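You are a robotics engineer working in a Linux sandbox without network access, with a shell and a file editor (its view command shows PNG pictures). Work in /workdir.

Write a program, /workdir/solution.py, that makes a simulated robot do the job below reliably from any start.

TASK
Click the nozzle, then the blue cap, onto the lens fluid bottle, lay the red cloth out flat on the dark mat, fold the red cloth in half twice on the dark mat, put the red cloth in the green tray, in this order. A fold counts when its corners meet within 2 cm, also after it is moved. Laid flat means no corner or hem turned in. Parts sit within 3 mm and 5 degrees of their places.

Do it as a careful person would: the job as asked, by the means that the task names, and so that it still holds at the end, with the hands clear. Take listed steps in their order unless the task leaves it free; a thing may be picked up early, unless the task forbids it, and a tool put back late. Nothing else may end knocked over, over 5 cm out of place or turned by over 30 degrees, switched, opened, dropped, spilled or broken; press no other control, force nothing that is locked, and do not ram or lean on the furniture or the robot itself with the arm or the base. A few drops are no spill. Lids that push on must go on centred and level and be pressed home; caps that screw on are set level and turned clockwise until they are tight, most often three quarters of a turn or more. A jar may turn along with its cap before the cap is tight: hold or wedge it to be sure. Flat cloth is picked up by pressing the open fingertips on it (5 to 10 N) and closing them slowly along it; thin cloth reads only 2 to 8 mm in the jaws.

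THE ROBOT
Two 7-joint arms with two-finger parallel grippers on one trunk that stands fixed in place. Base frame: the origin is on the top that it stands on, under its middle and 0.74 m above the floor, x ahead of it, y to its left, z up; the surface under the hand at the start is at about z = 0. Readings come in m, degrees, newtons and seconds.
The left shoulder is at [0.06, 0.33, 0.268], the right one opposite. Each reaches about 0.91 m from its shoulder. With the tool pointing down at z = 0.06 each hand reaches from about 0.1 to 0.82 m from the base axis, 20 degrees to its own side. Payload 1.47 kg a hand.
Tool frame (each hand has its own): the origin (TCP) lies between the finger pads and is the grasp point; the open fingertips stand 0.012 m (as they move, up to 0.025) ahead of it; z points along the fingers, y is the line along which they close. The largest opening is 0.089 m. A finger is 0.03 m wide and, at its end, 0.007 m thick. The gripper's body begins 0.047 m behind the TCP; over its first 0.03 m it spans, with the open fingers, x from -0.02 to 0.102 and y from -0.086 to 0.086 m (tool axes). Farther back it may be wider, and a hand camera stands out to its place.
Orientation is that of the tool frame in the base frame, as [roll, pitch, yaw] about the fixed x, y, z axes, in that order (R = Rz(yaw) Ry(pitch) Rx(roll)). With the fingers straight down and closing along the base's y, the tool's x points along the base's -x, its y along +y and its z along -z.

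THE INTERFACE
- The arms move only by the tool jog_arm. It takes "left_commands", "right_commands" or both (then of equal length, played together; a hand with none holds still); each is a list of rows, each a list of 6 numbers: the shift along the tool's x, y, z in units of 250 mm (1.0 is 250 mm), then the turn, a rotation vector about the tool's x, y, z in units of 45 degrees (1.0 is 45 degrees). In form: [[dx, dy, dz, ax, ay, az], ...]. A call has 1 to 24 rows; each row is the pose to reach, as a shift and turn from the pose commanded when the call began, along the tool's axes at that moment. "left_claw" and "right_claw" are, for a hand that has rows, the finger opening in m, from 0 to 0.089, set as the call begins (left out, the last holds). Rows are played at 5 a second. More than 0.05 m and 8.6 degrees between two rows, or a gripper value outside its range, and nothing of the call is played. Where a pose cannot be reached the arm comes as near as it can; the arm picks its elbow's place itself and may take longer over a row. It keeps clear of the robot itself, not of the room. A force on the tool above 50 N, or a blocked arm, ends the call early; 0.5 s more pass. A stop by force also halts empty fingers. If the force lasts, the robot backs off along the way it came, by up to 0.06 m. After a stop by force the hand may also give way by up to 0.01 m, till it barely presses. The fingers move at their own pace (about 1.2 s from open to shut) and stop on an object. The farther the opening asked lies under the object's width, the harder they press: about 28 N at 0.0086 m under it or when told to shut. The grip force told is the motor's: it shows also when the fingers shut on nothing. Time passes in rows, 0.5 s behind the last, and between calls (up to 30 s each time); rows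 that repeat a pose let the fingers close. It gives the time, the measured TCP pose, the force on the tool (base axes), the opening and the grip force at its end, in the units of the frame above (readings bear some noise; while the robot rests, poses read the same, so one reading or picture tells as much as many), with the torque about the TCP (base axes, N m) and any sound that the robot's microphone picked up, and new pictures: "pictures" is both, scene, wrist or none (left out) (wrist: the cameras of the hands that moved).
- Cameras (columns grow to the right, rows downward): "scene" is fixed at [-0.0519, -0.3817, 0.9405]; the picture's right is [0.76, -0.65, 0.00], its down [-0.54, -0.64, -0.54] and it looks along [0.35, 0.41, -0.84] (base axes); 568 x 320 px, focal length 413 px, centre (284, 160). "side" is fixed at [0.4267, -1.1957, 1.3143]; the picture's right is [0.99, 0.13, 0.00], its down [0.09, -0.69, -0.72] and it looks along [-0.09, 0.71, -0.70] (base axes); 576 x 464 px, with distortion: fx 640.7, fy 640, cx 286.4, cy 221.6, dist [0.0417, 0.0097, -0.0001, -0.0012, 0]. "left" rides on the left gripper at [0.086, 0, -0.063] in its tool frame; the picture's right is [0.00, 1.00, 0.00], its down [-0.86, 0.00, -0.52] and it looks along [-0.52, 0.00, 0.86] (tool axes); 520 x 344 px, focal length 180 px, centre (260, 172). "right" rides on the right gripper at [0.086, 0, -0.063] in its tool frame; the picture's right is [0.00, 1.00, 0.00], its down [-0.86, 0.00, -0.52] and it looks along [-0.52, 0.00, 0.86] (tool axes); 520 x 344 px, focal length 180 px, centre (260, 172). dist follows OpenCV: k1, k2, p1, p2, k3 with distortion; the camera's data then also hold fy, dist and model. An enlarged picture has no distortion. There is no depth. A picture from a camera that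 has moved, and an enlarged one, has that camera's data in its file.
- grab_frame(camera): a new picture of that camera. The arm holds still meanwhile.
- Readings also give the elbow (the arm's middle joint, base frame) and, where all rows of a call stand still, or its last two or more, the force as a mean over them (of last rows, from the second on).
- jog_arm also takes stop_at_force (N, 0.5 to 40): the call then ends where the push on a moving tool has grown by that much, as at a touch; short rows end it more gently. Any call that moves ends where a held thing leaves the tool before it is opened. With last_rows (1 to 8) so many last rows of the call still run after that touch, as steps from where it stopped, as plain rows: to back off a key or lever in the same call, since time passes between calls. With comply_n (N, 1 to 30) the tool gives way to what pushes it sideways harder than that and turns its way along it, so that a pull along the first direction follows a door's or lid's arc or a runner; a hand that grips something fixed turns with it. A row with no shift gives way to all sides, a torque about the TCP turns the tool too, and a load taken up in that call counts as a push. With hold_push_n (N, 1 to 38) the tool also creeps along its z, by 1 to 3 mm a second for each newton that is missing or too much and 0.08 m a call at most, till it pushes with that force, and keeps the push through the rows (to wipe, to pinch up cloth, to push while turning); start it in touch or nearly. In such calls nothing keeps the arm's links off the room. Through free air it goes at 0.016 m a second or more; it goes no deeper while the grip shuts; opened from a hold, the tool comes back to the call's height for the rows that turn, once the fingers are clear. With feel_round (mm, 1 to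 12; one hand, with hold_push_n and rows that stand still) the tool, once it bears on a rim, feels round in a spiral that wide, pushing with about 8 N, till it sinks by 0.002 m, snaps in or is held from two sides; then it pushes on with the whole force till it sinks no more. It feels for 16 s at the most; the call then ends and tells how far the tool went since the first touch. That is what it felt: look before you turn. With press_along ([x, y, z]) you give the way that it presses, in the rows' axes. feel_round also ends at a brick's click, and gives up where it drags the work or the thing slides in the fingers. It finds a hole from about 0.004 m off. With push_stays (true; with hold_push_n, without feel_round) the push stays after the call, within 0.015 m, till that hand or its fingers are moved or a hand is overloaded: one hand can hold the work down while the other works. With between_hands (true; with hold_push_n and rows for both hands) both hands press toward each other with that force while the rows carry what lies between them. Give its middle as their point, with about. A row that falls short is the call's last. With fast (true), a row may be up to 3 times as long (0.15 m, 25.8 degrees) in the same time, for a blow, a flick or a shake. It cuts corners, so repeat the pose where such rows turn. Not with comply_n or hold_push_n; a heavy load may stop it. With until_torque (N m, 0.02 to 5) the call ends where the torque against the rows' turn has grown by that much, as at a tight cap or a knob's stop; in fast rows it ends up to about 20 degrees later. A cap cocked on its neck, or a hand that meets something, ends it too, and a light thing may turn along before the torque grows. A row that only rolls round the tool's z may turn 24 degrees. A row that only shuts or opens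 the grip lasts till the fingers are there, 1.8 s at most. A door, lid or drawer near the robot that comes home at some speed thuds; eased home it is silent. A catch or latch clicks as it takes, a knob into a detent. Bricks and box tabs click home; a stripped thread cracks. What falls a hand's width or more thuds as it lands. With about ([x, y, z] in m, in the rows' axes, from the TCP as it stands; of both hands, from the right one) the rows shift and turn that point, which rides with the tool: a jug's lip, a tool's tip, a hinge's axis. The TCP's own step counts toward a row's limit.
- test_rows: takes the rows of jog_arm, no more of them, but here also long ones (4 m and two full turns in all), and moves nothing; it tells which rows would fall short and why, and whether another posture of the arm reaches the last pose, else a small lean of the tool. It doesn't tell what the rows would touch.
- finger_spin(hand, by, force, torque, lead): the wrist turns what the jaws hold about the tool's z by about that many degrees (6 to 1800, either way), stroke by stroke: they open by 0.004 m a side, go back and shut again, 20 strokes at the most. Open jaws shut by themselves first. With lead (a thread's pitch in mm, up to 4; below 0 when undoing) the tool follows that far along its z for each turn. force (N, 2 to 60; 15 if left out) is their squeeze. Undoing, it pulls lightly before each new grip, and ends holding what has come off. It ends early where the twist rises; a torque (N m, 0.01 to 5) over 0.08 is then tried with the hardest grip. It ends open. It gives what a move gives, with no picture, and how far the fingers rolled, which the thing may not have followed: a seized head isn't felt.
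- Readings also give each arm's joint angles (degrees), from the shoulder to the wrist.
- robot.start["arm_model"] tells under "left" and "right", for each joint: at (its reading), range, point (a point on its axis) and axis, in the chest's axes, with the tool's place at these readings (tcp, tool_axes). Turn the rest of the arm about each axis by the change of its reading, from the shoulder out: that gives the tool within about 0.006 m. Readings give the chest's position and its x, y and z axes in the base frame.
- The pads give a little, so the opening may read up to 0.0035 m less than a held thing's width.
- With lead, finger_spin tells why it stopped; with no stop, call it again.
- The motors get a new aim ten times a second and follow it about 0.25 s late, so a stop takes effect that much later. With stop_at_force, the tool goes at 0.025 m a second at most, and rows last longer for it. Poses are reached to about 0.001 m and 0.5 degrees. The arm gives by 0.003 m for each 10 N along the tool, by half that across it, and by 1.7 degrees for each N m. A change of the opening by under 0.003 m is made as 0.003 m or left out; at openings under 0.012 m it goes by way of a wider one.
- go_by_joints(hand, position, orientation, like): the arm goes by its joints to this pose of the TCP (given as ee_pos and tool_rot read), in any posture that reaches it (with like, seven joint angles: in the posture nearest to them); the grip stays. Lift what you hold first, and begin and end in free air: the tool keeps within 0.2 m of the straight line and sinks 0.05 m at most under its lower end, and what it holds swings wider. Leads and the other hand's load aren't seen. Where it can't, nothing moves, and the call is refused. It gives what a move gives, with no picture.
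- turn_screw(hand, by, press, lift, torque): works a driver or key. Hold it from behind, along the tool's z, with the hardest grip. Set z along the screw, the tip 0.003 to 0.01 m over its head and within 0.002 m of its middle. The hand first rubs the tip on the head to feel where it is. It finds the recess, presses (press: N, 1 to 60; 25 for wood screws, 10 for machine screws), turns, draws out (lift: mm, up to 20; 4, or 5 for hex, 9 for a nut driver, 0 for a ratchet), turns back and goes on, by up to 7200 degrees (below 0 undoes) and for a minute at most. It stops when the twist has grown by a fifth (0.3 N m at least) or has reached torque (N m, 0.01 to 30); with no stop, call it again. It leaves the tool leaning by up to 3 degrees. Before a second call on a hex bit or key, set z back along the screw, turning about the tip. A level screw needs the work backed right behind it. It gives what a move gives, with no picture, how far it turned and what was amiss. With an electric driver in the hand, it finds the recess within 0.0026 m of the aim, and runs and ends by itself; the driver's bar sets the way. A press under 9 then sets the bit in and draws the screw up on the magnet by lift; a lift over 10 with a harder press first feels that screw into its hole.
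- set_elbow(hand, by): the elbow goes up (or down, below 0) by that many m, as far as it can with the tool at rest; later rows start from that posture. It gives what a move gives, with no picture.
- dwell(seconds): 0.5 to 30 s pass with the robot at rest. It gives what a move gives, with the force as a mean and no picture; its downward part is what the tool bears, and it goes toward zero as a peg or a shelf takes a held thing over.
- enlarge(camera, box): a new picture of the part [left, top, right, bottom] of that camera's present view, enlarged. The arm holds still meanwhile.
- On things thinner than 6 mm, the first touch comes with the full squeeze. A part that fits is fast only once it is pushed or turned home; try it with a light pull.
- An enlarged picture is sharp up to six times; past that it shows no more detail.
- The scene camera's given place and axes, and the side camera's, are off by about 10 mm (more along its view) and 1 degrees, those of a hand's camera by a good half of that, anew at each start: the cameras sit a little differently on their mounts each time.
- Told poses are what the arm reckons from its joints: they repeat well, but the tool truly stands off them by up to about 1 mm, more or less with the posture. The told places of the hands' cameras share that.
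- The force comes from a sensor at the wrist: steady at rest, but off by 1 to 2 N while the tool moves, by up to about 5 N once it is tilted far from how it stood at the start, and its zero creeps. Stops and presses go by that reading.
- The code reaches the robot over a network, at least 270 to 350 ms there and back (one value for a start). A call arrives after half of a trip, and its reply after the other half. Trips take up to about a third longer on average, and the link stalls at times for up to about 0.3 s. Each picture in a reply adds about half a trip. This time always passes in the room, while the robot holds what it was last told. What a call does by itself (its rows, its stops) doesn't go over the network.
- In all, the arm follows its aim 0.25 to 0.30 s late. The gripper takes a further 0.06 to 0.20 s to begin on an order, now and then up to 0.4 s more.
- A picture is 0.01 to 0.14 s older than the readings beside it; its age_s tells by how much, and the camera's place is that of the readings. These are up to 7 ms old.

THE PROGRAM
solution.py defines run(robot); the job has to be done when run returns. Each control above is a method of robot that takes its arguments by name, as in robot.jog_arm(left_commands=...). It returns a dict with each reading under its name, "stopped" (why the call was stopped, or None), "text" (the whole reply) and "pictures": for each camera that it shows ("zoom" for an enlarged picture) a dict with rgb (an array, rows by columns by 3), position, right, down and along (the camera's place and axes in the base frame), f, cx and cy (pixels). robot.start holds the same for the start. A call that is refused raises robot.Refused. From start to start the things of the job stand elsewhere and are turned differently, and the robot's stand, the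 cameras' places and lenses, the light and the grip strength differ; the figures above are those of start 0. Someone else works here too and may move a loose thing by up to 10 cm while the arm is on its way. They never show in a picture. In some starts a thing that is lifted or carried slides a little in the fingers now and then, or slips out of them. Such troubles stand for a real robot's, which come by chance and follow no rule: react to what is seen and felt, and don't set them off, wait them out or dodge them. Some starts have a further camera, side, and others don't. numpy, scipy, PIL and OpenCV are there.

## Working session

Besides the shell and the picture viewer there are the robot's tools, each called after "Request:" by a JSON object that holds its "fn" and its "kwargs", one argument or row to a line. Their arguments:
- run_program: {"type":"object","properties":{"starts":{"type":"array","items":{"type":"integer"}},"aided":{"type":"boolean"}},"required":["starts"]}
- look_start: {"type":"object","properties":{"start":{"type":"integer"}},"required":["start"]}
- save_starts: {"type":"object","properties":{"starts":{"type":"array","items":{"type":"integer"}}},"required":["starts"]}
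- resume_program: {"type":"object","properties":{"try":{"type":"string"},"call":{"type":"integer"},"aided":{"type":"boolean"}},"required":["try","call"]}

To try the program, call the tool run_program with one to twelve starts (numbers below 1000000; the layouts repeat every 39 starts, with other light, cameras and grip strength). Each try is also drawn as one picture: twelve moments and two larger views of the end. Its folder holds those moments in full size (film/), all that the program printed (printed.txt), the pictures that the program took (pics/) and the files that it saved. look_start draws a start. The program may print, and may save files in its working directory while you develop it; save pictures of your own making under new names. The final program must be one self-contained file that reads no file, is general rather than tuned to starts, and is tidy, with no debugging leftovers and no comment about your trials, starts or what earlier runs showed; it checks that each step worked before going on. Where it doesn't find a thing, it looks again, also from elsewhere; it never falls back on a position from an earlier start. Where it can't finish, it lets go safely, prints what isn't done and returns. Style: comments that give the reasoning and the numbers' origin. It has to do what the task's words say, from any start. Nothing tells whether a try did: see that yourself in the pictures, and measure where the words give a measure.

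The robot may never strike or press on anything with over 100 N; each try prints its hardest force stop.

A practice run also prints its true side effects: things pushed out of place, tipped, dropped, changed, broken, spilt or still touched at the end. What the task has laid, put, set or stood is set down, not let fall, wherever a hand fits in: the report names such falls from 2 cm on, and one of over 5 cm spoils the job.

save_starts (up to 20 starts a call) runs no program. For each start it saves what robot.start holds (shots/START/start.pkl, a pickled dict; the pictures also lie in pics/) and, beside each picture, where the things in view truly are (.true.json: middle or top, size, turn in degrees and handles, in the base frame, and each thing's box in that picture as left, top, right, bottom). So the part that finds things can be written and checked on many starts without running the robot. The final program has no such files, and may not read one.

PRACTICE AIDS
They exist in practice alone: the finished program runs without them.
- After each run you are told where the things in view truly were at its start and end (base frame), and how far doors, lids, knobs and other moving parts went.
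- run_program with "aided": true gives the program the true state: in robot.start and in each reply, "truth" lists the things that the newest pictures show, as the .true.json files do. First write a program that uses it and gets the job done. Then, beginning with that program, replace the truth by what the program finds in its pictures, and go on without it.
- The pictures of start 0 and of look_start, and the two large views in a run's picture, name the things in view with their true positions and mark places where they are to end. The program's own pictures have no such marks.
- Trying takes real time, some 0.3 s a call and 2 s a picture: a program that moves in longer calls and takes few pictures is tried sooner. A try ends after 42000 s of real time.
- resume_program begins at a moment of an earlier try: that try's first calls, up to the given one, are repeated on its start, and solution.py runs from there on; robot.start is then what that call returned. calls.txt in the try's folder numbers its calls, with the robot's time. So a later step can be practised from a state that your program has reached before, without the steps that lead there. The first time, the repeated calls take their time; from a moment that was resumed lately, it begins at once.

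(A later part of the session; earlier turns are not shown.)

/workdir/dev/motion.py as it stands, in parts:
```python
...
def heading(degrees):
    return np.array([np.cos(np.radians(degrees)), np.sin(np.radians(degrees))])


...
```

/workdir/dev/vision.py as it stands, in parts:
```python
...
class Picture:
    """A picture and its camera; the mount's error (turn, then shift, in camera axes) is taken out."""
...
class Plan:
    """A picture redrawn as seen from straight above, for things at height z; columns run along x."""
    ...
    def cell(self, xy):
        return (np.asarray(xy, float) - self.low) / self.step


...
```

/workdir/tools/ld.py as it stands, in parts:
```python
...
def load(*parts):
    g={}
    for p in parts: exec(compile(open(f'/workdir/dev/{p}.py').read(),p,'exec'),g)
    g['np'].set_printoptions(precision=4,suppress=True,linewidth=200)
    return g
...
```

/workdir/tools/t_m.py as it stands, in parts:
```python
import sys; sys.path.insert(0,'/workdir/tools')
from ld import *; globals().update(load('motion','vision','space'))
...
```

```bash
cd /workdir && for f in fold2x devtools aid aid2 res r8 r10 x3; do echo "#### $f"; cat dev/$f.py; done; ls tools
```

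```text
#### fold2x

    def strip_grips(self, shape, closed):
        """Middles of the strip's closed and open long edges, and the direction from open to closed."""
        edges = (shape.corners + np.roll(shape.corners, -1, axis=0)) / 2
        index = int(np.argmax((edges - shape.middle) @ closed * (shape.sides > 0.22)))
        along = unit(shape.corners[(index + 1) % 4] - shape.corners[index] + shape.corners[index - 2] - shape.corners[index - 1])
        across = -left_of(along)
        # The outline itself, where the middle line crosses it.
        middle = (edges[index] + edges[index - 2]) / 2
        near = shape.line[np.abs((shape.line - middle) @ along) < 0.03]
        offsets = (near - middle) @ across
        return middle + across * np.median(offsets[offsets > 0]), middle + across * np.median(offsets[offsets < 0]), across

    def fold_again(self, shape, closed):
        bench = self.bench
        shut, free, across = self.strip_grips(shape, closed)
        ridge = azimuth(across)
        op, push, inside = V.pick("op", (0.055, 0.066)), V.pick("push", (8, 12)), V.pick("inside", (0.018, 0.024))
        best = None
        for tilt in (4, 8, 12, 16, 20, 24):
            for flip in (180, 0):
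                poses = {"left": by_fingertips("left", shut - across * 0.013, ridge, -across * tilt),
                         "right": by_fingertips("right", free + across * inside, ridge + flip, across * tilt / 4)}
                room = self.room.margin(poses)
                if best is None or min(room, 0.008) > best[0] + 0.001:
                    best = (min(room, 0.008), poses, flip, tilt)
        room, poses, flip, tilt = best
        plan = self.plan_packet(poses)
        LOG("FOLD2", "room %.3f" % room, "flip", flip, "tilt", tilt, "ridge %.0f" % ridge, "sides", shape.sides)
        if room < -0.003 or plan is None:
            return None
        mark(self, [p.xy for p in poses.values()], "op%.0f F%d in%.0f" % (op * 1000, push, inside * 1000))
        self.hover(poses)
        truth(self, "strip")
        if len(self.pinch(poses, op, push)) < 2:
            self.let_go(HANDS)
            return None
        truth(self, "B", shot=True); keep(self, "right", "own"); keep(self, "left", "after")
        self.lay_fold(poses, *plan)
        return heading(plan[0] - 90)

    def to_tray(self, shape, front):
        bench, tray, hand = self.bench, self.room.tray, "right"
        edges = (shape.corners + np.roll(shape.corners, -1, axis=0)) / 2
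        index = int(np.argmax(edges @ front))
        front = -left_of(unit(shape.corners[(index + 1) % 4] - shape.corners[index]))
        near = shape.line[(np.abs((shape.line - edges[index]) @ left_of(front)) < 0.02) & ((shape.line - shape.middle) @ front > 0)]
        edge = edges[index] + front * np.max((near - edges[index]) @ front)
        op, push, lean, still = V.pick("op", (0.045, 0.058)), 7, V.pick("lean", (0, 6)), V.pick("still", (1, 0))
        grip = edge - front * (op / 2 - 0.006)
        pose = min((by_fingertips(hand, grip, azimuth(front) + side, -front * lean) for side in (90, -90)),
                   key=lambda p: -self.room.margin({hand: p.but(xy=tray.middle + front * 0.05, z=0.06)}))
        mark(self, [grip], "op%.0f F%d l%d s%d" % (op * 1000, push, lean, still))
        bench.park("left")
        bench.go(hand, within_reach(hand, pose.but(z=CLEAR)))
        before = truth(self, "packet")
        bench.move({hand: pose.but(z=0.05)}, claw=op, rest=1)
        bench.touch(hand, pose)
        bench.stay([hand], 3, hold_push_n=push)
        for width in np.linspace(op, 0.0055, 5 if still else 2)[1:]:
            bench.move({hand: pose.but(xy=pose.xy - front * still * (op - width) / 2, z=bench.aim[hand].z)}, rest=1, hold_push_n=push, claw=width)
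        bench.stay([hand], claw=0.0)
        bench.shift([hand], up=0.012, speed=0.1, rest=1)
        held = self.holding([hand])
        after = truth(self, "edge", shot=True)
        LOG("EDGE", op, push, lean, still, "w", bench.opening(hand), "moved", ((after - before)[:, :2] @ front * 1000).round())
        if not held:
            self.let_go([hand])
            return False
        start = bench.aim[hand]
        length = float(np.max((start.xy - shape.line) @ front))
        way = unit(tray.middle - start.xy)
        end = tray.middle + way * (length / 2 - 0.012)
        turn, top = wrap(azimuth(way) - azimuth(front)), V.pick("top", (0.08, 0.10))
        path = []
        for xy in np.linspace(start.xy, end, 16)[1:]:
            run = dist(xy, start.xy)
            z = min(0.04 + run * 0.6, top, np.interp(tray.outside(xy), (-0.1, -0.04), (0.05, top)) if (xy - tray.middle) @ way < 0 else 0.05)
            path.append(within_reach(hand, Pose(xy, z, start.yaw + turn * (1 - np.exp(-run / 0.1)))))
        path[-1] = path[-1].but(z=0.036)
        bench.move({hand: path}, speed=0.06, rest=1)
        truth(self, "in", shot=True); LOG("TRAYMOVED", dist(bench.robot.truth["green tray"]["centre"][:2], tray.middle))
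        bench.stay([hand], 2, claw=0.02)
        bench.move({hand: [path[-1].but(xy=end + way * 0.015, z=0.05), within_reach(hand, path[-1].but(xy=end + way * 0.015, z=CLEAR))]}, speed=0.1)
        self.last_seen = tray.middle
        return True
#### devtools

# ---------------------------------------------------------------- dev only
import time, json, pickle, traceback
np.set_printoptions(precision=4, suppress=True, linewidth=200)
_LOG=open('log.txt','w'); _T0=time.time()
def LOG(*a): print(*a,file=_LOG,flush=True)
def extra(r):
    return ' / '.join(l for l in r['text'].split('\n') if not l.startswith(('time','left_','right_','chest')) and 'joints allow' not in l)
class Spy:
    """wraps robot: logs each call, keeps truth"""
    def __init__(s,robot):
        s._r=robot; s.start=robot.start; s.Refused=robot.Refused; s.truth={}; s.n=0; s._t(robot.start)
    def _t(s,r):
        for t in r.get('truth') or []: s.truth[t['name']]=t
    def __getattr__(s,name):
        f=getattr(s._r,name)
        def g(**kw):
            r=f(**kw); s._t(r); s.n+=1
            if name in ('jog_arm','go_by_joints','dwell','set_elbow'):
                hs=[h for h in HANDS if h+'_commands' in kw or kw.get('hand')==h] or HANDS
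                o={k:v for k,v in kw.items() if not k.endswith('commands') and k not in ('like','orientation','position')}
                LOG(f"  #{s.n} {name} t{r['time']} real{time.time()-_T0:.0f}",o,*[f"| {h[0]} n{len(kw.get(h+'_commands',[]))} {r[h+'_ee_pos']} F{r[h+'_contact_force']} w{r[h+'_grip_width']} g{r[h+'_grasp_force']} J{[round(j) for j in r[h+'_joint angles']]}" for h in hs],extra(r)[:260])
            return r
        return g
def truecloth(a,tag=''):
    a.note(a.robot.grab_frame(camera='scene')) if 'red cloth' not in a.robot.truth or tag!='nopic' else None
    t=a.robot.truth['red cloth']; LOG(tag,'CLOTH',t['own_corners'],'open',t['lies_open'],'top',t['top_z']); return np.array(t['own_corners'])
def project(pic,P):
    d=np.asarray(P,float)-pic['position']; z=d@pic['along']
    return np.stack([pic['cx']+pic['f']*(d@pic['right'])/z, pic['cy']+pic['f']*(d@pic['down'])/z],-1)
def snap(a,cam,P=None,zoom=1,name=None):
    pic=a.note(a.robot.grab_frame(camera=cam))['pictures'][cam]
    if P is not None:
        u,v=project(pic,P); H,W=pic['rgb'].shape[:2]; w,h=W/zoom,H/zoom
        l=np.clip(u-w/2,0,W-w); t=np.clip(v-h/2,0,H-h)
        pic=a.robot.enlarge(camera=cam,box=[int(l),int(t),int(l+w),int(t+h)])['pictures']['zoom']
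    if name: cv2.imwrite(f'v_{name}.png',pic['rgb'][:,:,::-1])
    return pic
def variant(robot):
    return int(abs(robot.start['right_ee_pos'][0]*1e4+robot.start['left_ee_pos'][1]*1e4))
#### aid

class Var:
    def __init__(s): s.rng=np.random.default_rng(0); s.now={}
    def pick(s,name,opts):
        v=opts[int(s.rng.integers(len(opts)))]; s.now[name]=v; LOG('PICK',name,v); return v
V=Var(); DATA=[]; COUNT=[0]
def spread_of(C): return max(dist(a,b) for a in C for b in C)
def truth(w,tag,shot=False):
    b=w.bench; pic=b.note(b.robot.grab_frame(camera='scene'))['pictures']['scene']; t=b.robot.truth['red cloth']; C=np.array(t['own_corners'])
    if shot:
        u,v=project(pic,(C.mean(0)+b.aim['right'].p)/2); l=np.clip(u-130,0,568-260); tp=np.clip(v-73,0,320-146)
        z=b.robot.enlarge(camera='scene',box=[int(l),int(tp),int(l+260),int(tp+146)])['pictures']['zoom']; cv2.imwrite(f's_{COUNT[0]:02d}_{tag}.jpg',z['rgb'][:,:,::-1])
    LOG('TRUTH',tag,C.tolist(),'open',t['lies_open'],'top',t['top_z'],'d',[round(dist(C[i],C[j])*1000) for i,j in ((0,1),(1,2),(2,3),(3,0),(0,2),(1,3))]); return C
def keep(w,hand,tag):
    b=w.bench; pic=b.picture(hand); DATA.append(dict(tag=tag,n=COUNT[0],pic=pic.data,mount=b.mounts[hand],truth=b.robot.truth['red cloth'],hand=hand,aim={h:(p.p,p.yaw,p.lean) for h,p in b.aim.items()}))
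def label(w,sh,pic,hand,tag):
    b=w.bench; t=b.robot.truth['red cloth']; C=np.array(t['own_corners']); COUNT[0]+=1
    for tip in sh.tips:
        d=np.linalg.norm(C[:,:2]-tip.xy,axis=1); tip.k=int(np.argmin(d)) if d.min()<0.011 else None; tip.high=tip.k is not None and C[tip.k,2]>0.004
    LOG('LOOK',COUNT[0],tag,'call',b.robot.n,'t',b.reading['time'],'area %.3f'%(sh.area/SIDE**2),'open',t['lies_open'],'top',t['top_z'],'sides',(sh.sides*1000).round(),'miss',(sh.missing*1000).round(),'d',[round(dist(C[i],C[j])*1000) for i,j in ((0,1),(1,2),(2,3),(3,0),(0,2),(1,3))],[(tp.k,round(tp.angle)) for tp in sh.tips])
    DATA.append(dict(tag=tag,n=COUNT[0],pic=pic.data,mount=b.mounts[hand],truth=t,mid=sh.middle)); pickle.dump(DATA,open('data.pkl','wb'))
    im=np.ascontiguousarray(np.clip(sh.plan.rgb,0,255).astype(np.uint8)[::-1,:,::-1]); w.im=im; w.plan=sh.plan; w.name=f'v_{COUNT[0]:02d}{tag}.jpg'; sh.C=C
    for q in C: x,y=sh.plan.cell(q[:2]).astype(int); cv2.circle(im,(x,len(im)-1-y),3,(0,255,255),-1)
    cv2.putText(im,'%.2f'%t['lies_open'],(420,40),0,1.1,(255,255,255),2); cv2.imwrite(w.name,im)
def mark(w,pts,note=''):
    for p in pts: x,y=w.plan.cell(p).astype(int); cv2.circle(w.im,(x,len(w.im)-1-y),8,(255,255,0),2)
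    cv2.putText(w.im,note,(10,505),0,1.1,(255,255,255),2); cv2.imwrite(w.name,w.im)
def setup(robot):
    b=Bench(Spy(robot)); T=b.robot.truth; V.rng=np.random.default_rng(variant(robot)); pics=[]
    b.park('left')
    for h,xy,z,yaw in (('right',(0.36,0.0),0.36,-80),('right',(0.26,-0.03),0.40,10),('right',(0.28,0.03),0.42,100),('left',(0.38,0.18),0.45,0),('left',(0.36,0.12),0.36,-100),('left',(0.38,0.25),0.40,90)):
        pics.append((h,b.look(h,xy,z,yaw).data))
    mat=find_mat([Picture(p) for _,p in pics]); b.mounts,mat,res,_=calibrate(pics,mat); r=b.room
    r.mat=mat; r.tray=Rectangle(T['green tray']['centre'][:2],T['green tray']['yaw'],(0.222,0.222)); r.things['bottle']=np.array(T['lens fluid bottle']['centre'][:2]); r.things['cloth']=np.array(T['red cloth']['centre'][:2])
    b.parking['left']=Pose((0.26,max(0.48,mat.middle[1]+0.36)),0.28,10)
    pickle.dump((b.mounts,mat.middle,mat.yaw,mat.size),open('calib.pkl','wb')); return b
#### aid2
def corner_chance(t): return (t.k is not None)*(1.0-0.3*t.high)-min(abs(t.angle-90)/60,0.5)-t.blunt*20
def pair_worth(sh,A,B):
    adj=A.k is not None and B.k is not None and (A.k-B.k)%2==1
    d=dist(A.xy,B.xy)
    return corner_chance(A)+corner_chance(B)+adj*1.5+min(d,0.3)*4-2.0*(d>0.34 and sh.area>0.40*SIDE**2)
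def is_flat(sh): return sh.area>0.98*SIDE**2 and sh.sides.min()>0.278 and sh.missing.max()<0.0115
def is_nearly_flat(sh): return sh.area>0.89*SIDE**2 and sh.sides.min()>0.24 and sh.missing.max()<0.017

LAYS={'old':((0.18,0.165),(0.13,0.14),(0.03,0.05),(0.015,0.034)),
 'skim150':((0.225,0.152),(0.16,0.148),(0.03,0.05),(0.015,0.034)),
 'skim135':((0.225,0.155),(0.215,0.137),(0.15,0.133),(0.03,0.05),(0.015,0.034)),
 'slope':((0.225,0.16),(0.015,0.036)),
 'lowdrag':((0.225,0.16),(0.18,0.135),(0.09,0.05),(0.015,0.036)),
 'middrag':((0.225,0.16),(0.15,0.09),(0.06,0.085),(0.015,0.036))}
def offsets(C,way,mid):
    a=(C[:,:2]-mid)@way; s=(C[:,:2]-mid)@left_of(way); o=np.argsort(s)
    if np.ptp(s)>0.15: return 'across',[round(1000*abs(a[i]-a[j])) for i,j in (o[:2],o[2:])],'along',[round(1000*abs(s[i]-s[j])) for i,j in (o[:2],o[2:])]
    return 'spread %.0f'%(1000*spread_of(C)),'a',(a*1000).round(),'s',(s*1000).round(),'z',(C[:,2]*1000).round()
def lay_trials(w,lay,end,way):
    b=w.bench; at=lambda before,z:carried(lay[-1],end-way*before,z); names=[list(LAYS)[i] for i in V.rng.permutation(len(LAYS))[:NTRIALS]]
    for n,name in enumerate(names):
        first=LAYS[name][0][0]
        if n: b.move(by_hand([at(0.10,0.12),at(0.16,0.19)]),speed=0.15)
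        b.move(by_hand([at(first+0.01,0.19)]),speed=0.1,rest=3)
        b.move(by_hand([at(*p) for p in LAYS[name]]),speed=0.12,rest=1)
        LOG('LAID',n,name,*offsets(truth(w,'laid'),way,end))
    rel=V.pick('rel',('old','low','drop'))
    if rel=='old': b.stay(HANDS,2,claw=0.02); path=((-0.01,0.04),(-0.015,CLEAR))
    elif rel=='low': b.stay(HANDS,2,claw=0.014); path=((0.012,0.032),(-0.03,0.032),(-0.035,CLEAR))
    else: b.move(by_hand([at(0.01,0.045)]),speed=0.05); b.stay(HANDS,2,claw=0.03); path=((-0.025,0.045),(-0.035,CLEAR))
    b.move(by_hand([at(*p) for p in path]),speed=0.08)
    LOG('RELEASED',rel,*offsets(truth(w,'released'),way,end),'top',b.robot.truth['red cloth']['top_z'])
#### res

import glob,os
def resume(robot):
    t=robot.start['time']; run=None
    for d in sorted(glob.glob('/workdir/runs/'+RESUME+'*')):
        if os.path.exists(d+'/calib.pkl') and any(abs(float(l.split()[1])-t)<5 and int(l.split()[0])==CALLS.get(d.split('start')[-1]) for l in open(d+'/calls.txt') if l[0].isdigit()): run=d
    b=Bench(Spy(robot)); b.mounts,mid,yaw,size=pickle.load(open(run+'/calib.pkl','rb')); r=b.room; r.mat=Rectangle(mid,yaw,size)
    b.note(b.robot.grab_frame(camera='scene')); T=b.robot.truth
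    s=int(run.split('start')[-1])%39
    for f in glob.glob(f'/workdir/shots/{s}/pics/*.true.json'):
        for q in json.load(open(f))['things']: T.setdefault(q['name'],q)
    r.tray=Rectangle(T['green tray']['centre'][:2],T['green tray']['yaw'],(0.222,0.222)); r.things['bottle']=np.array(T['lens fluid bottle']['centre'][:2]); r.things['cloth']=np.array(T['red cloth']['centre'][:2])
    b.parking['left']=Pose((0.26,max(0.48,mid[1]+0.36)),0.28,10); V.rng=np.random.default_rng(time.time_ns()%10**9); LOG('RESUMED',run); return b
def own(w,tag,hands=HANDS,zoom=True):
    b=w.bench
    for h in hands:
        pic=b.picture(h)
        DATA.append(dict(tag=tag,n=COUNT[0],pic=pic.data,mount=b.mounts[h],truth=b.robot.truth['red cloth'],hand=h,aim={k:(p.p,p.yaw,p.lean) for k,p in b.aim.items()}))
        im=b.robot.enlarge(camera=h,box=[160,170,360,302])['pictures']['zoom']['rgb'] if zoom else pic.rgb
        SHOT[0]+=1; cv2.imwrite(f'o_{SHOT[0]:02d}{tag}_{h[0]}.jpg',im[:,:,::-1])
SHOT=[0]
#### r8
def run(robot):
    b=setup(robot); w=ClothWork(b); LOG('PLACE',w.place)
    for cycle in range(CYCLES):
        if time.time()-_T0>LIMIT: break
        try:
            sh=w.lay_flat(); LOG('STAGE flat')
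            closed=w.fold_once(sh)
            if closed is None: LOG('STAGE fold1 none'); w.fetch(w.view(tag='x')); continue
            sh=w.view(tag='strip'); LOG('STAGE fold1')
            if not (0.13<sh.sides.min() and np.sort(sh.sides)[1]<0.17 and np.sort(sh.sides)[2]>0.26): continue
            front=w.fold_again(sh,closed)
            if front is None: LOG('STAGE fold2 none'); continue
            sh=w.view(tag='packet'); LOG('STAGE fold2 spread %.0f'%(1000*spread_of(sh.C)))
            ok=w.to_tray(sh,front)
            sh=w.view(tag='tray'); LOG('STAGE tray',ok,'spread %.0f'%(1000*spread_of(sh.C)))
        except (Failed,robot.Refused) as e: LOG('EXC',repr(e)[:300]); w.let_go(HANDS)
        except Exception: LOG('EXC',traceback.format_exc()); break
CYCLES=1; LIMIT=1300; ROUNDS=10; NTRIALS=4
#### r10
RESUME='023'; CALLS={'157':158,'47':209,'83':171}
def rel(C,e,P): return 'e',((C[:,:2]-P)@e*1000).round(),'u',((C[:,:2]-P)@left_of(e)*1000).round(),'z',(C[:,2]*1000).round()
def tip_length(op): return float(np.interp(op,(0.02,0.04,0.05,0.061,0.071,0.08,0.089),(0.025,0.024,0.0226,0.0206,0.0182,0.0153,0.012)))
def pinch2(w,poses,op,push,draw,lift,steps=4,shots=True):
    b=w.bench; hands=list(poses)
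    b.move({h:p.but(z=0.042) for h,p in poses.items()},claw=op,rest=1)
    for h,p in poses.items(): b.touch(h,p)
    b.stay(hands,3,hold_push_n=push)
    for width in np.linspace(op,op-draw,steps+1)[1:]:
        b.move({h:p.but(z=b.aim[h].z) for h,p in poses.items()},rest=1,hold_push_n=push,claw=width)
    if shots: own(w,'tent')
    z={h:b.aim[h].z for h in hands}
    b.move({h:p.but(z=z[h]+lift+0.00022*push) for h,p in poses.items()},speed=0.05,rest=1)
    b.stay(hands,claw=0.0); LOG('Z',[(z[h].round(4),b.measured(h).z.round(4)) for h in hands])
    b.shift(hands,up=0.015,speed=0.1,rest=1)
    LOG('PINCH',[(h,b.opening(h),b.reading[h+'_grasp_force']) for h in hands]); return w.holding(hands)
def run(robot):
    b=resume(robot); w=ClothWork(b); sh=w.view(tag='strip'); C0=sh.C
    shut,free,u=w.strip_grips(sh,heading(35)); ridge=azimuth(u); e=-left_of(u); P=(shut+free)/2
    op,push,draw,lift=V.pick('op',(0.07,0.078)),V.pick('push',(7,11)),V.pick('draw',(0.032,0.04)),V.pick('lift',(0.005,0.008))
    poses={'left':by_fingertips('left',shut-u*0.015,ridge,-u*8),'right':by_fingertips('right',free+u*0.02,ridge+180,u*2)}
    order=np.argsort(C0[:,:2]@e); LOG('BEFORE',*rel(C0[order],e,P)); mark(w,[p.xy for p in poses.values()],'op%.0f F%d'%(op*1000,push))
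    w.hover(poses); pinch2(w,poses,op,push,draw,lift); own(w,'shut')
    LOG('SHUT',*rel(truth(w,'shut')[order],e,P))
    b.move(carried(poses,midpoint(poses),0.085),speed=0.08,rest=1); LOG('LIFTED',*rel(truth(w,'lift')[order],e,P)); own(w,'lift',zoom=False)
    end=midpoint(poses)+e*0.10; hang,lay=w.fold_path(poses,ridge,end)
    b.move(by_hand(hang+lay[:1]),speed=0.1,turn=25,rest=3); LOG('HUNG',*rel(truth(w,'hung',shot=True)[order],e,P))
    b.move(by_hand(lay[1:]),speed=0.12,rest=1); LOG('LAID',*rel(truth(w,'laid')[order],e,P)); own(w,'laid',zoom=False)
    at=lambda before,z:carried(lay[-1],end-e*before,z)
    b.stay(HANDS,2,claw=0.025); b.move(by_hand([at(-0.02,0.04),at(-0.025,CLEAR)]),speed=0.08)
    sh=w.view(tag='packet'); LOG('PACKET',*rel(sh.C[order],e,P),'spread %.0f'%(1000*spread_of(sh.C))); pickle.dump(DATA,open('data.pkl','wb'))
    print(V.now)
    for l in open('log.txt'):
        if l.startswith(('PINCH','BEFORE','SHUT','LIFTED','PACKET')): print(l.strip()[:150])
#### x3
import os
PARK={'left':Pose((0.25,0.50),0.30,-20),'right':Pose((0.30,-0.33),0.30,0)}
NAMES=('lens fluid bottle','white dropper nozzle','blue dropper cap')
def tr(a,tag):
    a.note(a.robot.grab_frame(camera='right'))
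    LOG(tag,[(n[:5],a.robot.truth[n]['centre'],a.robot.truth[n]['tilt']) for n in NAMES if n in a.robot.truth])
def run(robot):
    a=Arms(Spy(robot)); T=a.robot.truth; LOG(os.getcwd()); v=variant(robot)
    F=dict(speed=0.3,turn=80,fast=True,rest=2)
    a.move(PARK,**F)
    a.move({'right':camera_over('right',(0.26,-0.1),0.42,10)},**F); tr(a,'start')
    off=(0,0.001,0.002,0.003)[v%4]; LOG('OFFSET',off)
    for name,zg,top in ((NAMES[1],0.027,0.074),(NAMES[2],0.028,0.093)):
        P=np.array(T[name]['centre'][:2]); B=np.array(T[NAMES[0]]['centre'][:2])
        others=[np.array(T[n]['centre'][:2]) for n in NAMES if n!=name]
        yaw=wrist_yaw('right',P,azimuth(P-B))
        if abs(yaw-arm_azimuth('right',P))>130: yaw=wrist_yaw('right',P,yaw+180) if dist(P,B)>0.16 else yaw
        G=Pose(P,0.14,yaw)
        a.move({'right':G},claw=0.05)
        a.move({'right':G.but(z=zg)},speed=0.1,rest=1)
        a.stay(['right'],claw=0.0)
        snap(a,'right',name=name[:4]+'_held')
        H=Pose(B+heading(v)*off,0.14,arm_azimuth('right',B)-30)
        a.move({'right':[G,H,H.but(z=top+zg+0.012)]},speed=0.15,rest=1)
        snap(a,'right',[*B,top],3,name=name[:4]+'_over'); tr(a,'over')
        a.move({'right':H.but(z=top+zg-0.03)},speed=0.015,stop_at_force=3)
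        tr(a,'touch')
        for f in (8,15,25,36):
            a.stay(['right'],4,hold_push_n=f)
        tr(a,'pushed')
        snap(a,'right',[*B,top],3,name=name[:4]+'_pushed')
        a.stay(['right'],claw=0.06)
        a.move({'right':a.aim['right'].but(z=0.16)},speed=0.1,rest=1)
        tr(a,'after'); snap(a,'right',[*B,top],5,name=name[:4]+'_z_after')
c0.py
grid.py
lay.py
ld.py
mont.py
plan.py
seq.py
sheet.py
steps.py
t_cal.py
t_cal2.py
t_m.py
t_plan.py
top.py
vs.py
```

View /workdir/start0/pics/000_side.png

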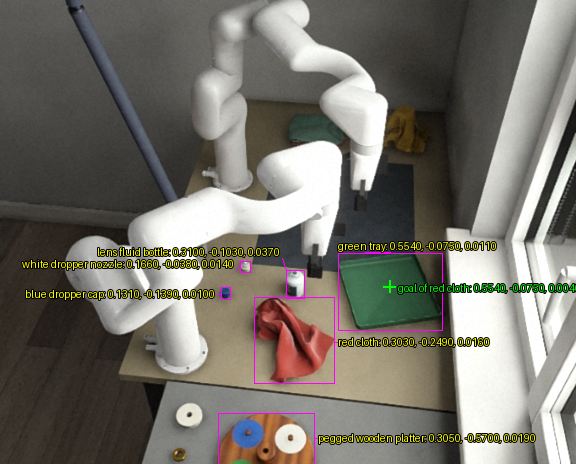

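```bash
cd /workdir && cat tools/seq.py tools/sheet.py tools/steps.py; ls runs | tr '\n' ' '; cat runs/030*/printed.txt | head -30
```

```text
import sys,glob,cv2,os,numpy as np
# seq.py run pattern width cols [starts]: wrapped rows per start
w=int(sys.argv[3]); cols=int(sys.argv[4]); only=sys.argv[5].split(',') if len(sys.argv)>5 else None; rows=[]
for d in sorted(glob.glob(f'/workdir/runs/{sys.argv[1]}*'),key=lambda d:(len(d),d)):
    s=d.split('start')[-1]
    if only and s not in only: continue
    r=[]
    for f in sorted(sum((glob.glob(d+'/'+p) for p in sys.argv[2].split(',')),[]),key=lambda f:(os.path.basename(f)[2:4],os.path.getmtime(f)))[:int(os.environ.get('N',99))]:
        im=cv2.imread(f); im=cv2.resize(im,(w,w*im.shape[0]//im.shape[1]),interpolation=cv2.INTER_AREA)
        cv2.putText(im,s+' '+os.path.basename(f)[2:-4],(4,14),0,0.42,(0,255,255),1); r.append(im)
    for i in range(0,len(r),cols):
        q=r[i:i+cols]; h=max(x.shape[0] for x in q); rows.append(np.hstack([np.pad(x,((0,h-x.shape[0]),(0,0),(0,0))) for x in q]))
W=max(r.shape[1] for r in rows)
cv2.imwrite('/workdir/views/s.png',np.vstack([np.pad(r,((0,0),(0,W-r.shape[1]),(0,0))) for r in rows]))
import sys,cv2,numpy as np,glob,os
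def sheet(files,out,cols=3,w=520):
    ims=[]
    for f in files:
        im=cv2.imread(f) if isinstance(f,str) else f
        im=cv2.resize(im,(w,int(w*im.shape[0]/im.shape[1])),interpolation=cv2.INTER_AREA)
        if isinstance(f,str): cv2.putText(im,os.path.basename(f)[:-4],(4,14),0,0.45,(0,255,255),1)
        ims.append(im)
    rows=[]
    for i in range(0,len(ims),cols):
        r=ims[i:i+cols]; h=max(x.shape[0] for x in r)
        r=[np.pad(x,((0,h-x.shape[0]),(0,0),(0,0))) for x in r]
        while len(r)<cols: r.append(np.zeros_like(r[0]))
        rows.append(np.hstack(r))
    cv2.imwrite(out,np.vstack(rows))
if __name__=='__main__':
    cols=int(sys.argv[1]); w=int(sys.argv[2])
    sheet(sys.argv[3:],'/workdir/views/s.png',cols,w)
import sys,re,glob
for d in sorted(glob.glob(f'/workdir/runs/{sys.argv[1]}*'),key=lambda d:(len(d),d)):
    cur=None
    for l in open(d+'/log.txt'):
        if l.startswith('LOOK'):
            m=re.search(r'LOOK (\d+) (\w+).*area (\S+) open (\S+) top (\S+) sides (\[.*?\]) miss (\[.*?\]) d (\[.*?\])',l)
            if cur and cur.get('adj') and 0.24<cur.get('span',0)<0.30:
                dd=eval(m[8]); print(d.split('start')[-1],cur['n'],cur['open'],'->',m[4],'area',m[3],'top',m[5],'span',cur['span'],'way',cur.get('way'),'rel',cur.get('rel'),'w',cur.get('w'),'D',dd[4]-dd[5],m[6],m[7],cur.get('bad',''))
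            cur=dict(n=m[1],open=m[4])
        elif cur is None: continue
        elif l.startswith('PAIR'):
            a,b=l.split()[1:3]; cur['adj']=a!='None' and b!='None' and (int(a)-int(b))%2==1
        elif l.startswith('TAUT'): cur['span']=float(l.split()[1])
        elif l.startswith('PICK release'): cur['rel']=l.split()[2]
        elif l.startswith('PINCH'): cur['w']=[round(x[1]*1000) for x in eval(l[6:])]
        elif "'left_claw': 0.05," in l:
            x=float(re.search(r'l n\d+ \[([-\d.]+)',l)[1]); cur['way']=1 if x>0.4 else -1
        if cur and ('blocked' in l or 'out of reach' in l): cur['bad']='BLOCK'
003_start0 004_start0 005_start0 006_start1 006_start2 006_start3 006_start4 006_start5 006_start6 007_start1 007_start2 007_start3 007_start4 007_start5 007_start6 007_start7 007_start9 008_start13 008_start15 008_start20 008_start21 008_start25 008_start30 008_start5 008_start6 009_start11 009_start16 009_start19 009_start24 009_start3 009_start35 009_start38 009_start4 010_start0 010_start10 010_start16 010_start17 010_start22 010_start27 010_start35 010_start37 011_start1 011_start16 011_start19 011_start2 011_start21 011_start3 011_start30 011_start35 011_start4 011_start6 011_start7 011_start9 012_start1 012_start16 012_start19 012_start2 012_start21 012_start3 012_start4 012_start6 012_start7 012_start9 013_start2 014_start2 015_start2 016_start2 017_start2 018_start2 019_start2 020_start2 021_start2 022_start0 022_start1 022_start13 022_start19 022_start2 022_start22 022_start23 022_start26 022_start3 022_start30 022_start5 022_start8 023_start118 023_start122 023_start157 023_start161 023_start40 023_start41 023_start42 023_start44 023_start47 023_start65 023_start79 023_start83 024_start47 025_start157 026_start157 027_start157 028_start157 029_start157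 030_start157 {'op': 0.078, 'push': 11, 'draw': 0.032, 'lift': 0.008}
BEFORE e [-150. -142.  148.  150.] u [-59. -67. -67. -70.] z [1. 6. 1. 4.]
PINCH [('left', 0.0029, 27.4), ('right', 0.0032, 27.9)]
SHUT e [-99. -90. 116. 119.] u [-80. -81. -69. -67.] z [1. 8. 1. 4.]
LIFTED e [-78. -68.  88.  90.] u [-75. -78. -73. -71.] z [1. 7. 1. 3.]
PACKET e [-22. -14. -15. -11.] u [-54. -55. -61. -64.] z [ 4. 12.  2.  1.] spread 15
```

```bash
cd /workdir && python3 tools/seq.py 023 'v_*' 170 11 40,41,42,44,65,79,118 && python3 -c "
import cv2; print(cv2.imread('views/s.png').shape)"
```

```text
(1190, 1700, 3)
```

View /workdir/views/s.png

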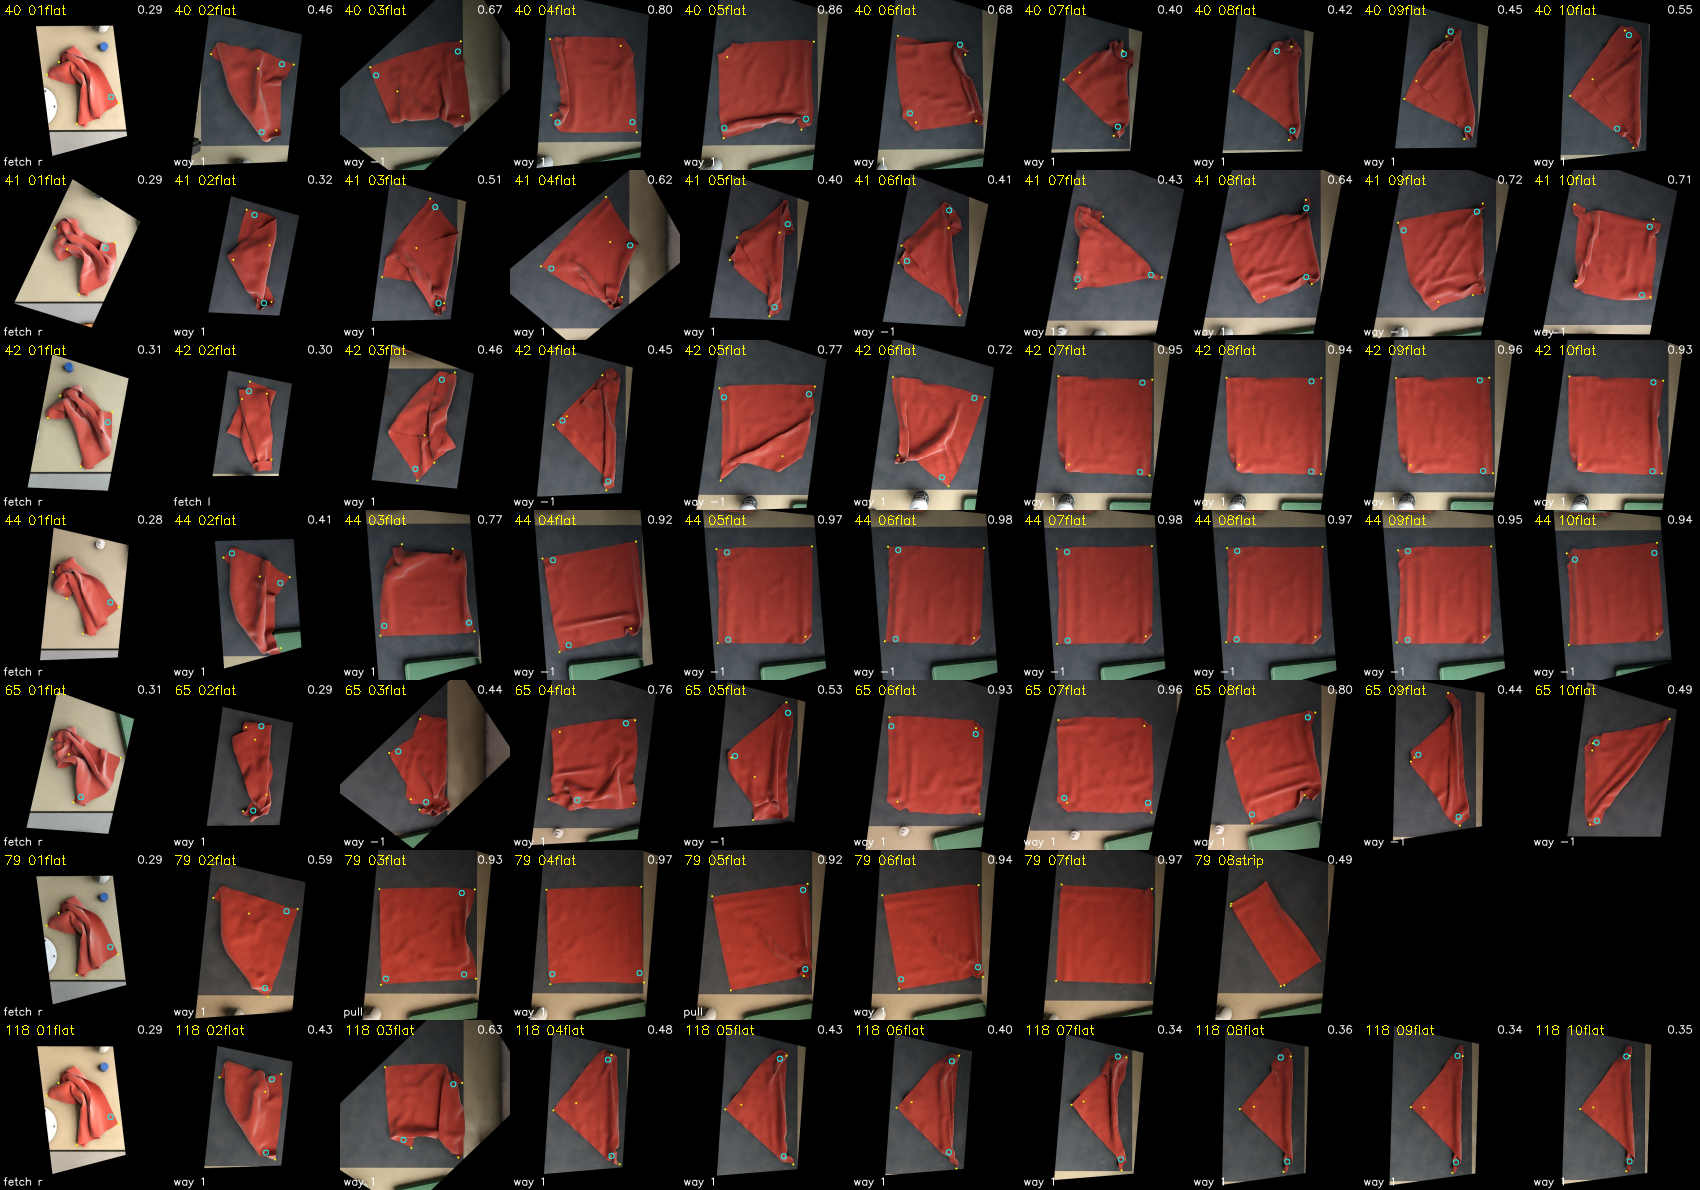

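```bash
cd /workdir && cat > tools/crop.py <<'E'
import sys,pickle,cv2,numpy as np
sys.path.insert(0,'/workdir')
src=''.join(open(f'/workdir/dev/{p}.py').read() for p in 'motion vision space clothsee'.split()); exec(src)
def crop(d,xy,r=0.05,step=0.0005,z=0.002):
    pl=Plan(Picture(d['pic'],d['mount']),np.array(xy)-r,np.array(xy)+r,step,z)
    im=np.ascontiguousarray(np.clip(pl.rgb*1.25,0,255).astype(np.uint8)[::-1,:,::-1])
    for q in d['truth']['own_corners']:
        x,y=pl.cell(q[:2]).astype(int); cv2.circle(im,(x,len(im)-1-y),2,(0,255,255),-1); cv2.putText(im,'%.0f'%(q[2]*1000),(x+4,len(im)-1-y),0,0.4,(0,255,255),1)
    return im[:200,:200]
if __name__=='__main__':
    ims=[]
    for a in sys.argv[1:]:
        run,n,k=a.split(':'); d=[d for d in pickle.load(open(f'/workdir/runs/{run}/data.pkl','rb')) if d['n']==int(n) and 'mid' in d][0]
        C=np.array(d['truth']['own_corners']); m=C[:,:2].mean(0); i=np.argmax((C[:,:2]-m)@heading(float(k)))
        im=crop(d,C[i,:2]); cv2.putText(im,a[9:]+' c%d'%i,(3,12),0,0.4,(255,255,255),1); ims.append(im)
    while len(ims)%7: ims.append(ims[0]*0)
    cv2.imwrite('/workdir/views/s.png',np.vstack([np.hstack(ims[i:i+7]) for i in range(0,len(ims),7)]))
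E
python3 tools/crop.py 023_start42:5:-45 023_start42:7:-135 023_start42:8:-135 023_start42:10:-135 023_start44:4:-45 023_start44:5:-45 023_start44:9:-45 023_start65:6:135 023_start65:6:45 023_start65:6:-135 023_start65:7:45 023_start65:7:-135 023_start40:4:45 023_start40:5:135
```

```text
(no output)
```

View /workdir/views/s.png

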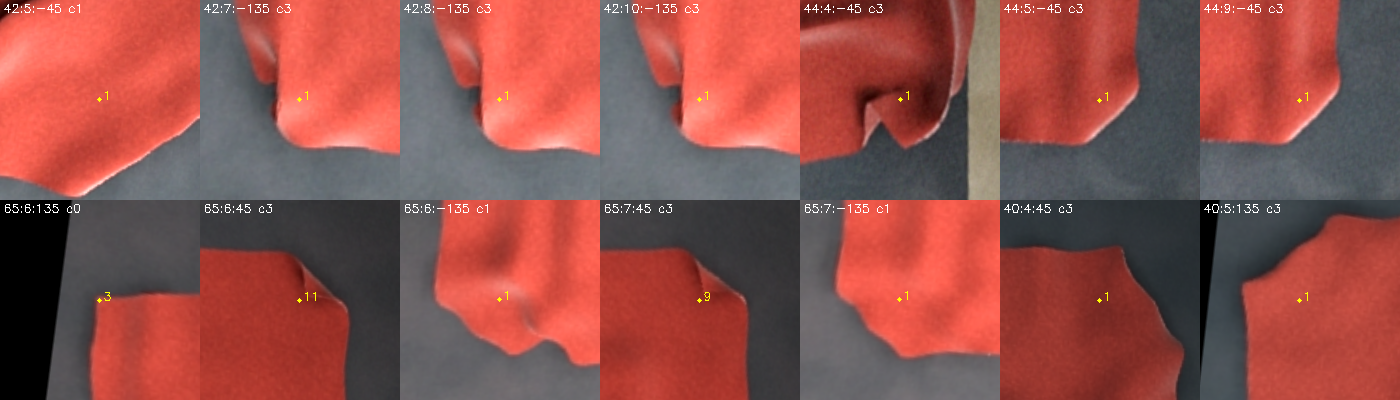

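```bash
cd /workdir && cat > /tmp/a.py <<'E'
import sys; sys.path.insert(0,'/workdir/tools')
from crop import *
import glob
ims=[]
for run in ['029_start157','030_start157','023_start79','023_start47','023_start83','023_start122','023_start161']:
    for d in pickle.load(open(f'/workdir/runs/{run}/data.pkl','rb')):
        if 'mid' in d and d['tag'] in('strip','packet') and not (d['tag']=='packet' and run<'025'):
            C=np.array(d['truth']['own_corners'])
            if d['tag']=='packet': pts=[C[:,:2].mean(0)]
            else: i=np.argsort(C[:,1]); pts=[C[i[:2],:2].mean(0),C[i[2:],:2].mean(0)]
            for p in pts: 
                pl=Plan(Picture(d['pic'],d['mount']),p-0.04,p+0.04,0.0004,0.002); im=np.ascontiguousarray(np.clip(pl.rgb*1.25,0,255).astype(np.uint8)[::-1,:,::-1])[:200,:200].copy()
                for q in C: x,y=pl.cell(q[:2]).astype(int); cv2.circle(im,(x,len(im)-1-y),1,(0,255,255),-1); cv2.putText(im,'%.0f'%(q[2]*1000),(x+4,len(im)-1-y),0,0.3,(0,255,255),1)
                cv2.putText(im,run[:3]+run[9:]+d['tag'],(3,12),0,0.4,(255,255,255),1); ims.append(im)
while len(ims)%8: ims.append(ims[0]*0)
cv2.imwrite('/workdir/views/s.png',np.vstack([np.hstack(ims[i:i+8]) for i in range(0,len(ims),8)]))
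E
python3 /tmp/a.py
```

```text
(no output)
```

View /workdir/views/s.png

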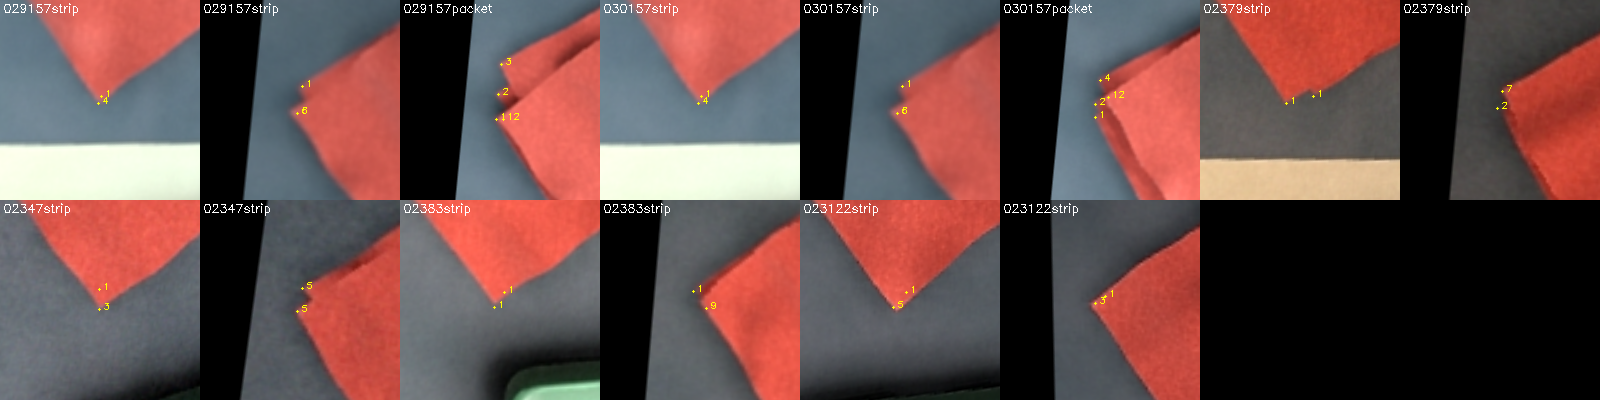

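```bash
cd /workdir && grep -v '^TRUTH' runs/030_start157/log.txt | sed -e 's/ J\[[^]]*\]//g' -e 's/real[0-9]*//' -e 's/jog_arm//' | cut -c1-260 | sed -n 8,45p
```

```text
BEFORE e [-150. -142.  148.  150.] u [-59. -67. -67. -70.] z [1. 6. 1. 4.]
  #5 go_by_joints t361.1  {'hand': 'left'} | l n0 [0.4884, 0.2135, 0.1998] F[0.1, -0.7, -0.3] w0.0887 g0.1 
  #6 go_by_joints t365.4  {'hand': 'right'} | r n0 [0.3459, 0.1153, 0.1999] F[0.8, 0.5, -0.1] w0.0887 g0.0 
  #7  t367.3  {'left_claw': 0.078, 'right_claw': 0.078} | l n5 [0.463, 0.1961, 0.0425] F[-0.2, -0.4, -0.4] w0.0781 g0.0 | r n5 [0.3696, 0.131, 0.0423] F[0.5, 0.7, -0.1] w0.0781 g0.0 
  #8  t369.5  {'stop_at_force': 3} | l n8 [0.4627, 0.1953, 0.0187] F[0.4, -0.2, 0.4] w0.0781 g0.2 stopped in row 7 (left hand): the force on the tool changed by as much as was asked; the commanded pose now lies on the row's line, as far along as the tool got
  #9  t371.8  {'stop_at_force': 3} | r n8 [0.3696, 0.1304, 0.0191] F[0.7, 0.6, 0.8] w0.0781 g0.5 stopped in row 7 (right hand): the force on the tool changed by as much as was asked; the commanded pose now lies on the row's line, as far along as the tool got
  #10  t373.8  {'hold_push_n': 11} | l n3 [0.4648, 0.194, 0.0175] F[-0.3, 0.0, 10.6] w0.0792 g4.8 | r n3 [0.3711, 0.1325, 0.0181] F[-0.3, -0.9, 10.8] w0.0796 g4.5 
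  #11  t375.0  {'hold_push_n': 11, 'left_claw': 0.07, 'right_claw': 0.07} | l n2 [0.4654, 0.1954, 0.0194] F[0.3, -1.5, 13.1] w0.0716 g5.0 | r n2 [0.3713, 0.134, 0.0203] F[2.1, 2.0, 11.2] w0.0712 g4.0 
  #12  t377.0  {'hold_push_n': 11, 'left_claw': 0.062, 'right_claw': 0.062} | l n2 [0.4603, 0.1981, 0.0167] F[0.6, -0.3, 6.4] w0.064 g1.7 | r n2 [0.3702, 0.132, 0.0218] F[1.8, 1.6, 13.4] w0.0636 g4.5 
  #13  t379.0  {'hold_push_n': 11, 'left_claw': 0.054, 'right_claw': 0.054} | l n2 [0.4624, 0.1963, 0.0144] F[-0.2, -0.4, 7.6] w0.056 g2.2 | r n2 [0.3696, 0.1312, 0.0227] F[1.5, 1.4, 12.5] w0.0557 g3.6 
  #14  t380.9  {'hold_push_n': 11, 'left_claw': 0.046, 'right_claw': 0.046} | l n2 [0.4632, 0.1954, 0.014] F[-1.0, -0.5, 10.2] w0.0496 g4.1 | r n2 [0.3694, 0.1306, 0.0238] F[1.5, 2.1, 11.1] w0.0467 g2.8 
  #19  t384.7  {} | l n3 [0.4625, 0.1976, 0.0225] F[-0.2, -0.3, 7.5] w0.0467 g1.4 | r n3 [0.368, 0.1283, 0.026] F[0.9, 0.6, 2.0] w0.0448 g0.3 
  #20  t390.6  {'left_claw': 0.0, 'right_claw': 0.0} | l n1 [0.4645, 0.1971, 0.0269] F[-2.2, -0.3, 15.2] w0.0032 g28.2 | r n1 [0.369, 0.129, 0.0282] F[0.4, 0.5, 5.3] w0.0065 g11.7 
Z [(np.float64(0.014), np.float64(0.0269)), (np.float64(0.0238), np.float64(0.0282))]
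  #21  t392.4  {} | l n2 [0.4607, 0.1978, 0.034] F[0.0, -0.5, -0.5] w0.0029 g27.4 | r n2 [0.3684, 0.1279, 0.0406] F[0.8, 0.5, 0.0] w0.0032 g27.9 
PINCH [('left', 0.0029, 27.4), ('right', 0.0032, 27.9)]
SHUT e [-99. -90. 116. 119.] u [-80. -81. -69. -67.] z [1. 8. 1. 4.]
  #27  t396.2  {} | l n4 [0.4622, 0.1972, 0.0819] F[0.1, -0.2, -0.5] w0.0029 g28.0 | r n4 [0.3699, 0.1312, 0.0848] F[0.7, 0.5, -0.1] w0.0032 g27.5 
LIFTED e [-78. -68.  88.  90.] u [-75. -78. -73. -71.] z [1. 7. 1. 3.]
  #31  t402.2  {} | l n19 [0.3852, 0.3078, 0.1877] F[0.3, -0.6, -0.5] w0.0029 g28.5 | r n19 [0.2932, 0.2387, 0.1897] F[0.8, 0.5, -0.2] w0.0032 g28.1 
HUNG e [-139. -143. -126. -123.] u [-64. -69. -68. -71.] z [43. 61. 47. 47.]
  #34  t406.8  {} | l n14 [0.5101, 0.127, 0.03] F[-0.1, -0.3, 1.3] w0.0029 g28.1 | r n14 [0.4207, 0.0634, 0.0381] F[1.4, 2.3, 7.1] w0.0036 g28.0 
LAID e [-26. -16. -18. -14.] u [-68. -70. -64. -68.] z [2. 9. 1. 1.]
  #38  t410.9  {'left_claw': 0.025, 'right_claw': 0.025} | l n2 [0.5099, 0.1275, 0.0297] F[-0.2, -0.1, 2.1] w0.0249 g0.1 | r n2 [0.4216, 0.0632, 0.0389] F[1.0, 0.6, 0.1] w0.0253 g0.1 
  #39  t414.6  {} | l n14 [0.534, 0.0946, 0.195] F[0.0, -0.3, -0.8] w0.0249 g0.1 | r n14 [0.4416, 0.0285, 0.199] F[0.8, 0.7, 0.1] w0.0253 g0.2 
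  #40  t416.6  {'right_claw': 0.089} | r n1 [0.4417, 0.0286, 0.1998] F[0.9, 0.7, 0.0] w0.0887 g0.0 
  #41 go_by_joints t421.2  {'hand': 'right'} | r n0 [0.33, -0.2705, 0.3] F[0.9, 0.5, 0.2] w0.0887 g0.1 
  #42  t423.3  {'left_claw': 0.089} | l n1 [0.534, 0.0945, 0.1948] F[-0.2, -0.3, -0.5] w0.0887 g0.1 
  #43 go_by_joints t425.4  {'hand': 'left'} | l n0 [0.3486, 0.1683, 0.3371] F[0.3, -0.2, -0.5] w0.0887 g0.1 
LOOK 2 packet call 45 t 425.4 area 0.271 open 0.27 top 0.015 sides [157. 152. 145. 148.] miss [ 3. 10.  1.  1.] d [11, 14, 5, 10, 15, 12] [(None, 82), (None, 91), (0, 108), (None, 87)]
PACKET e [-22. -14. -15. -11.] u [-54. -55. -61. -64.] z [ 4. 12.  2.  1.] spread 15
```

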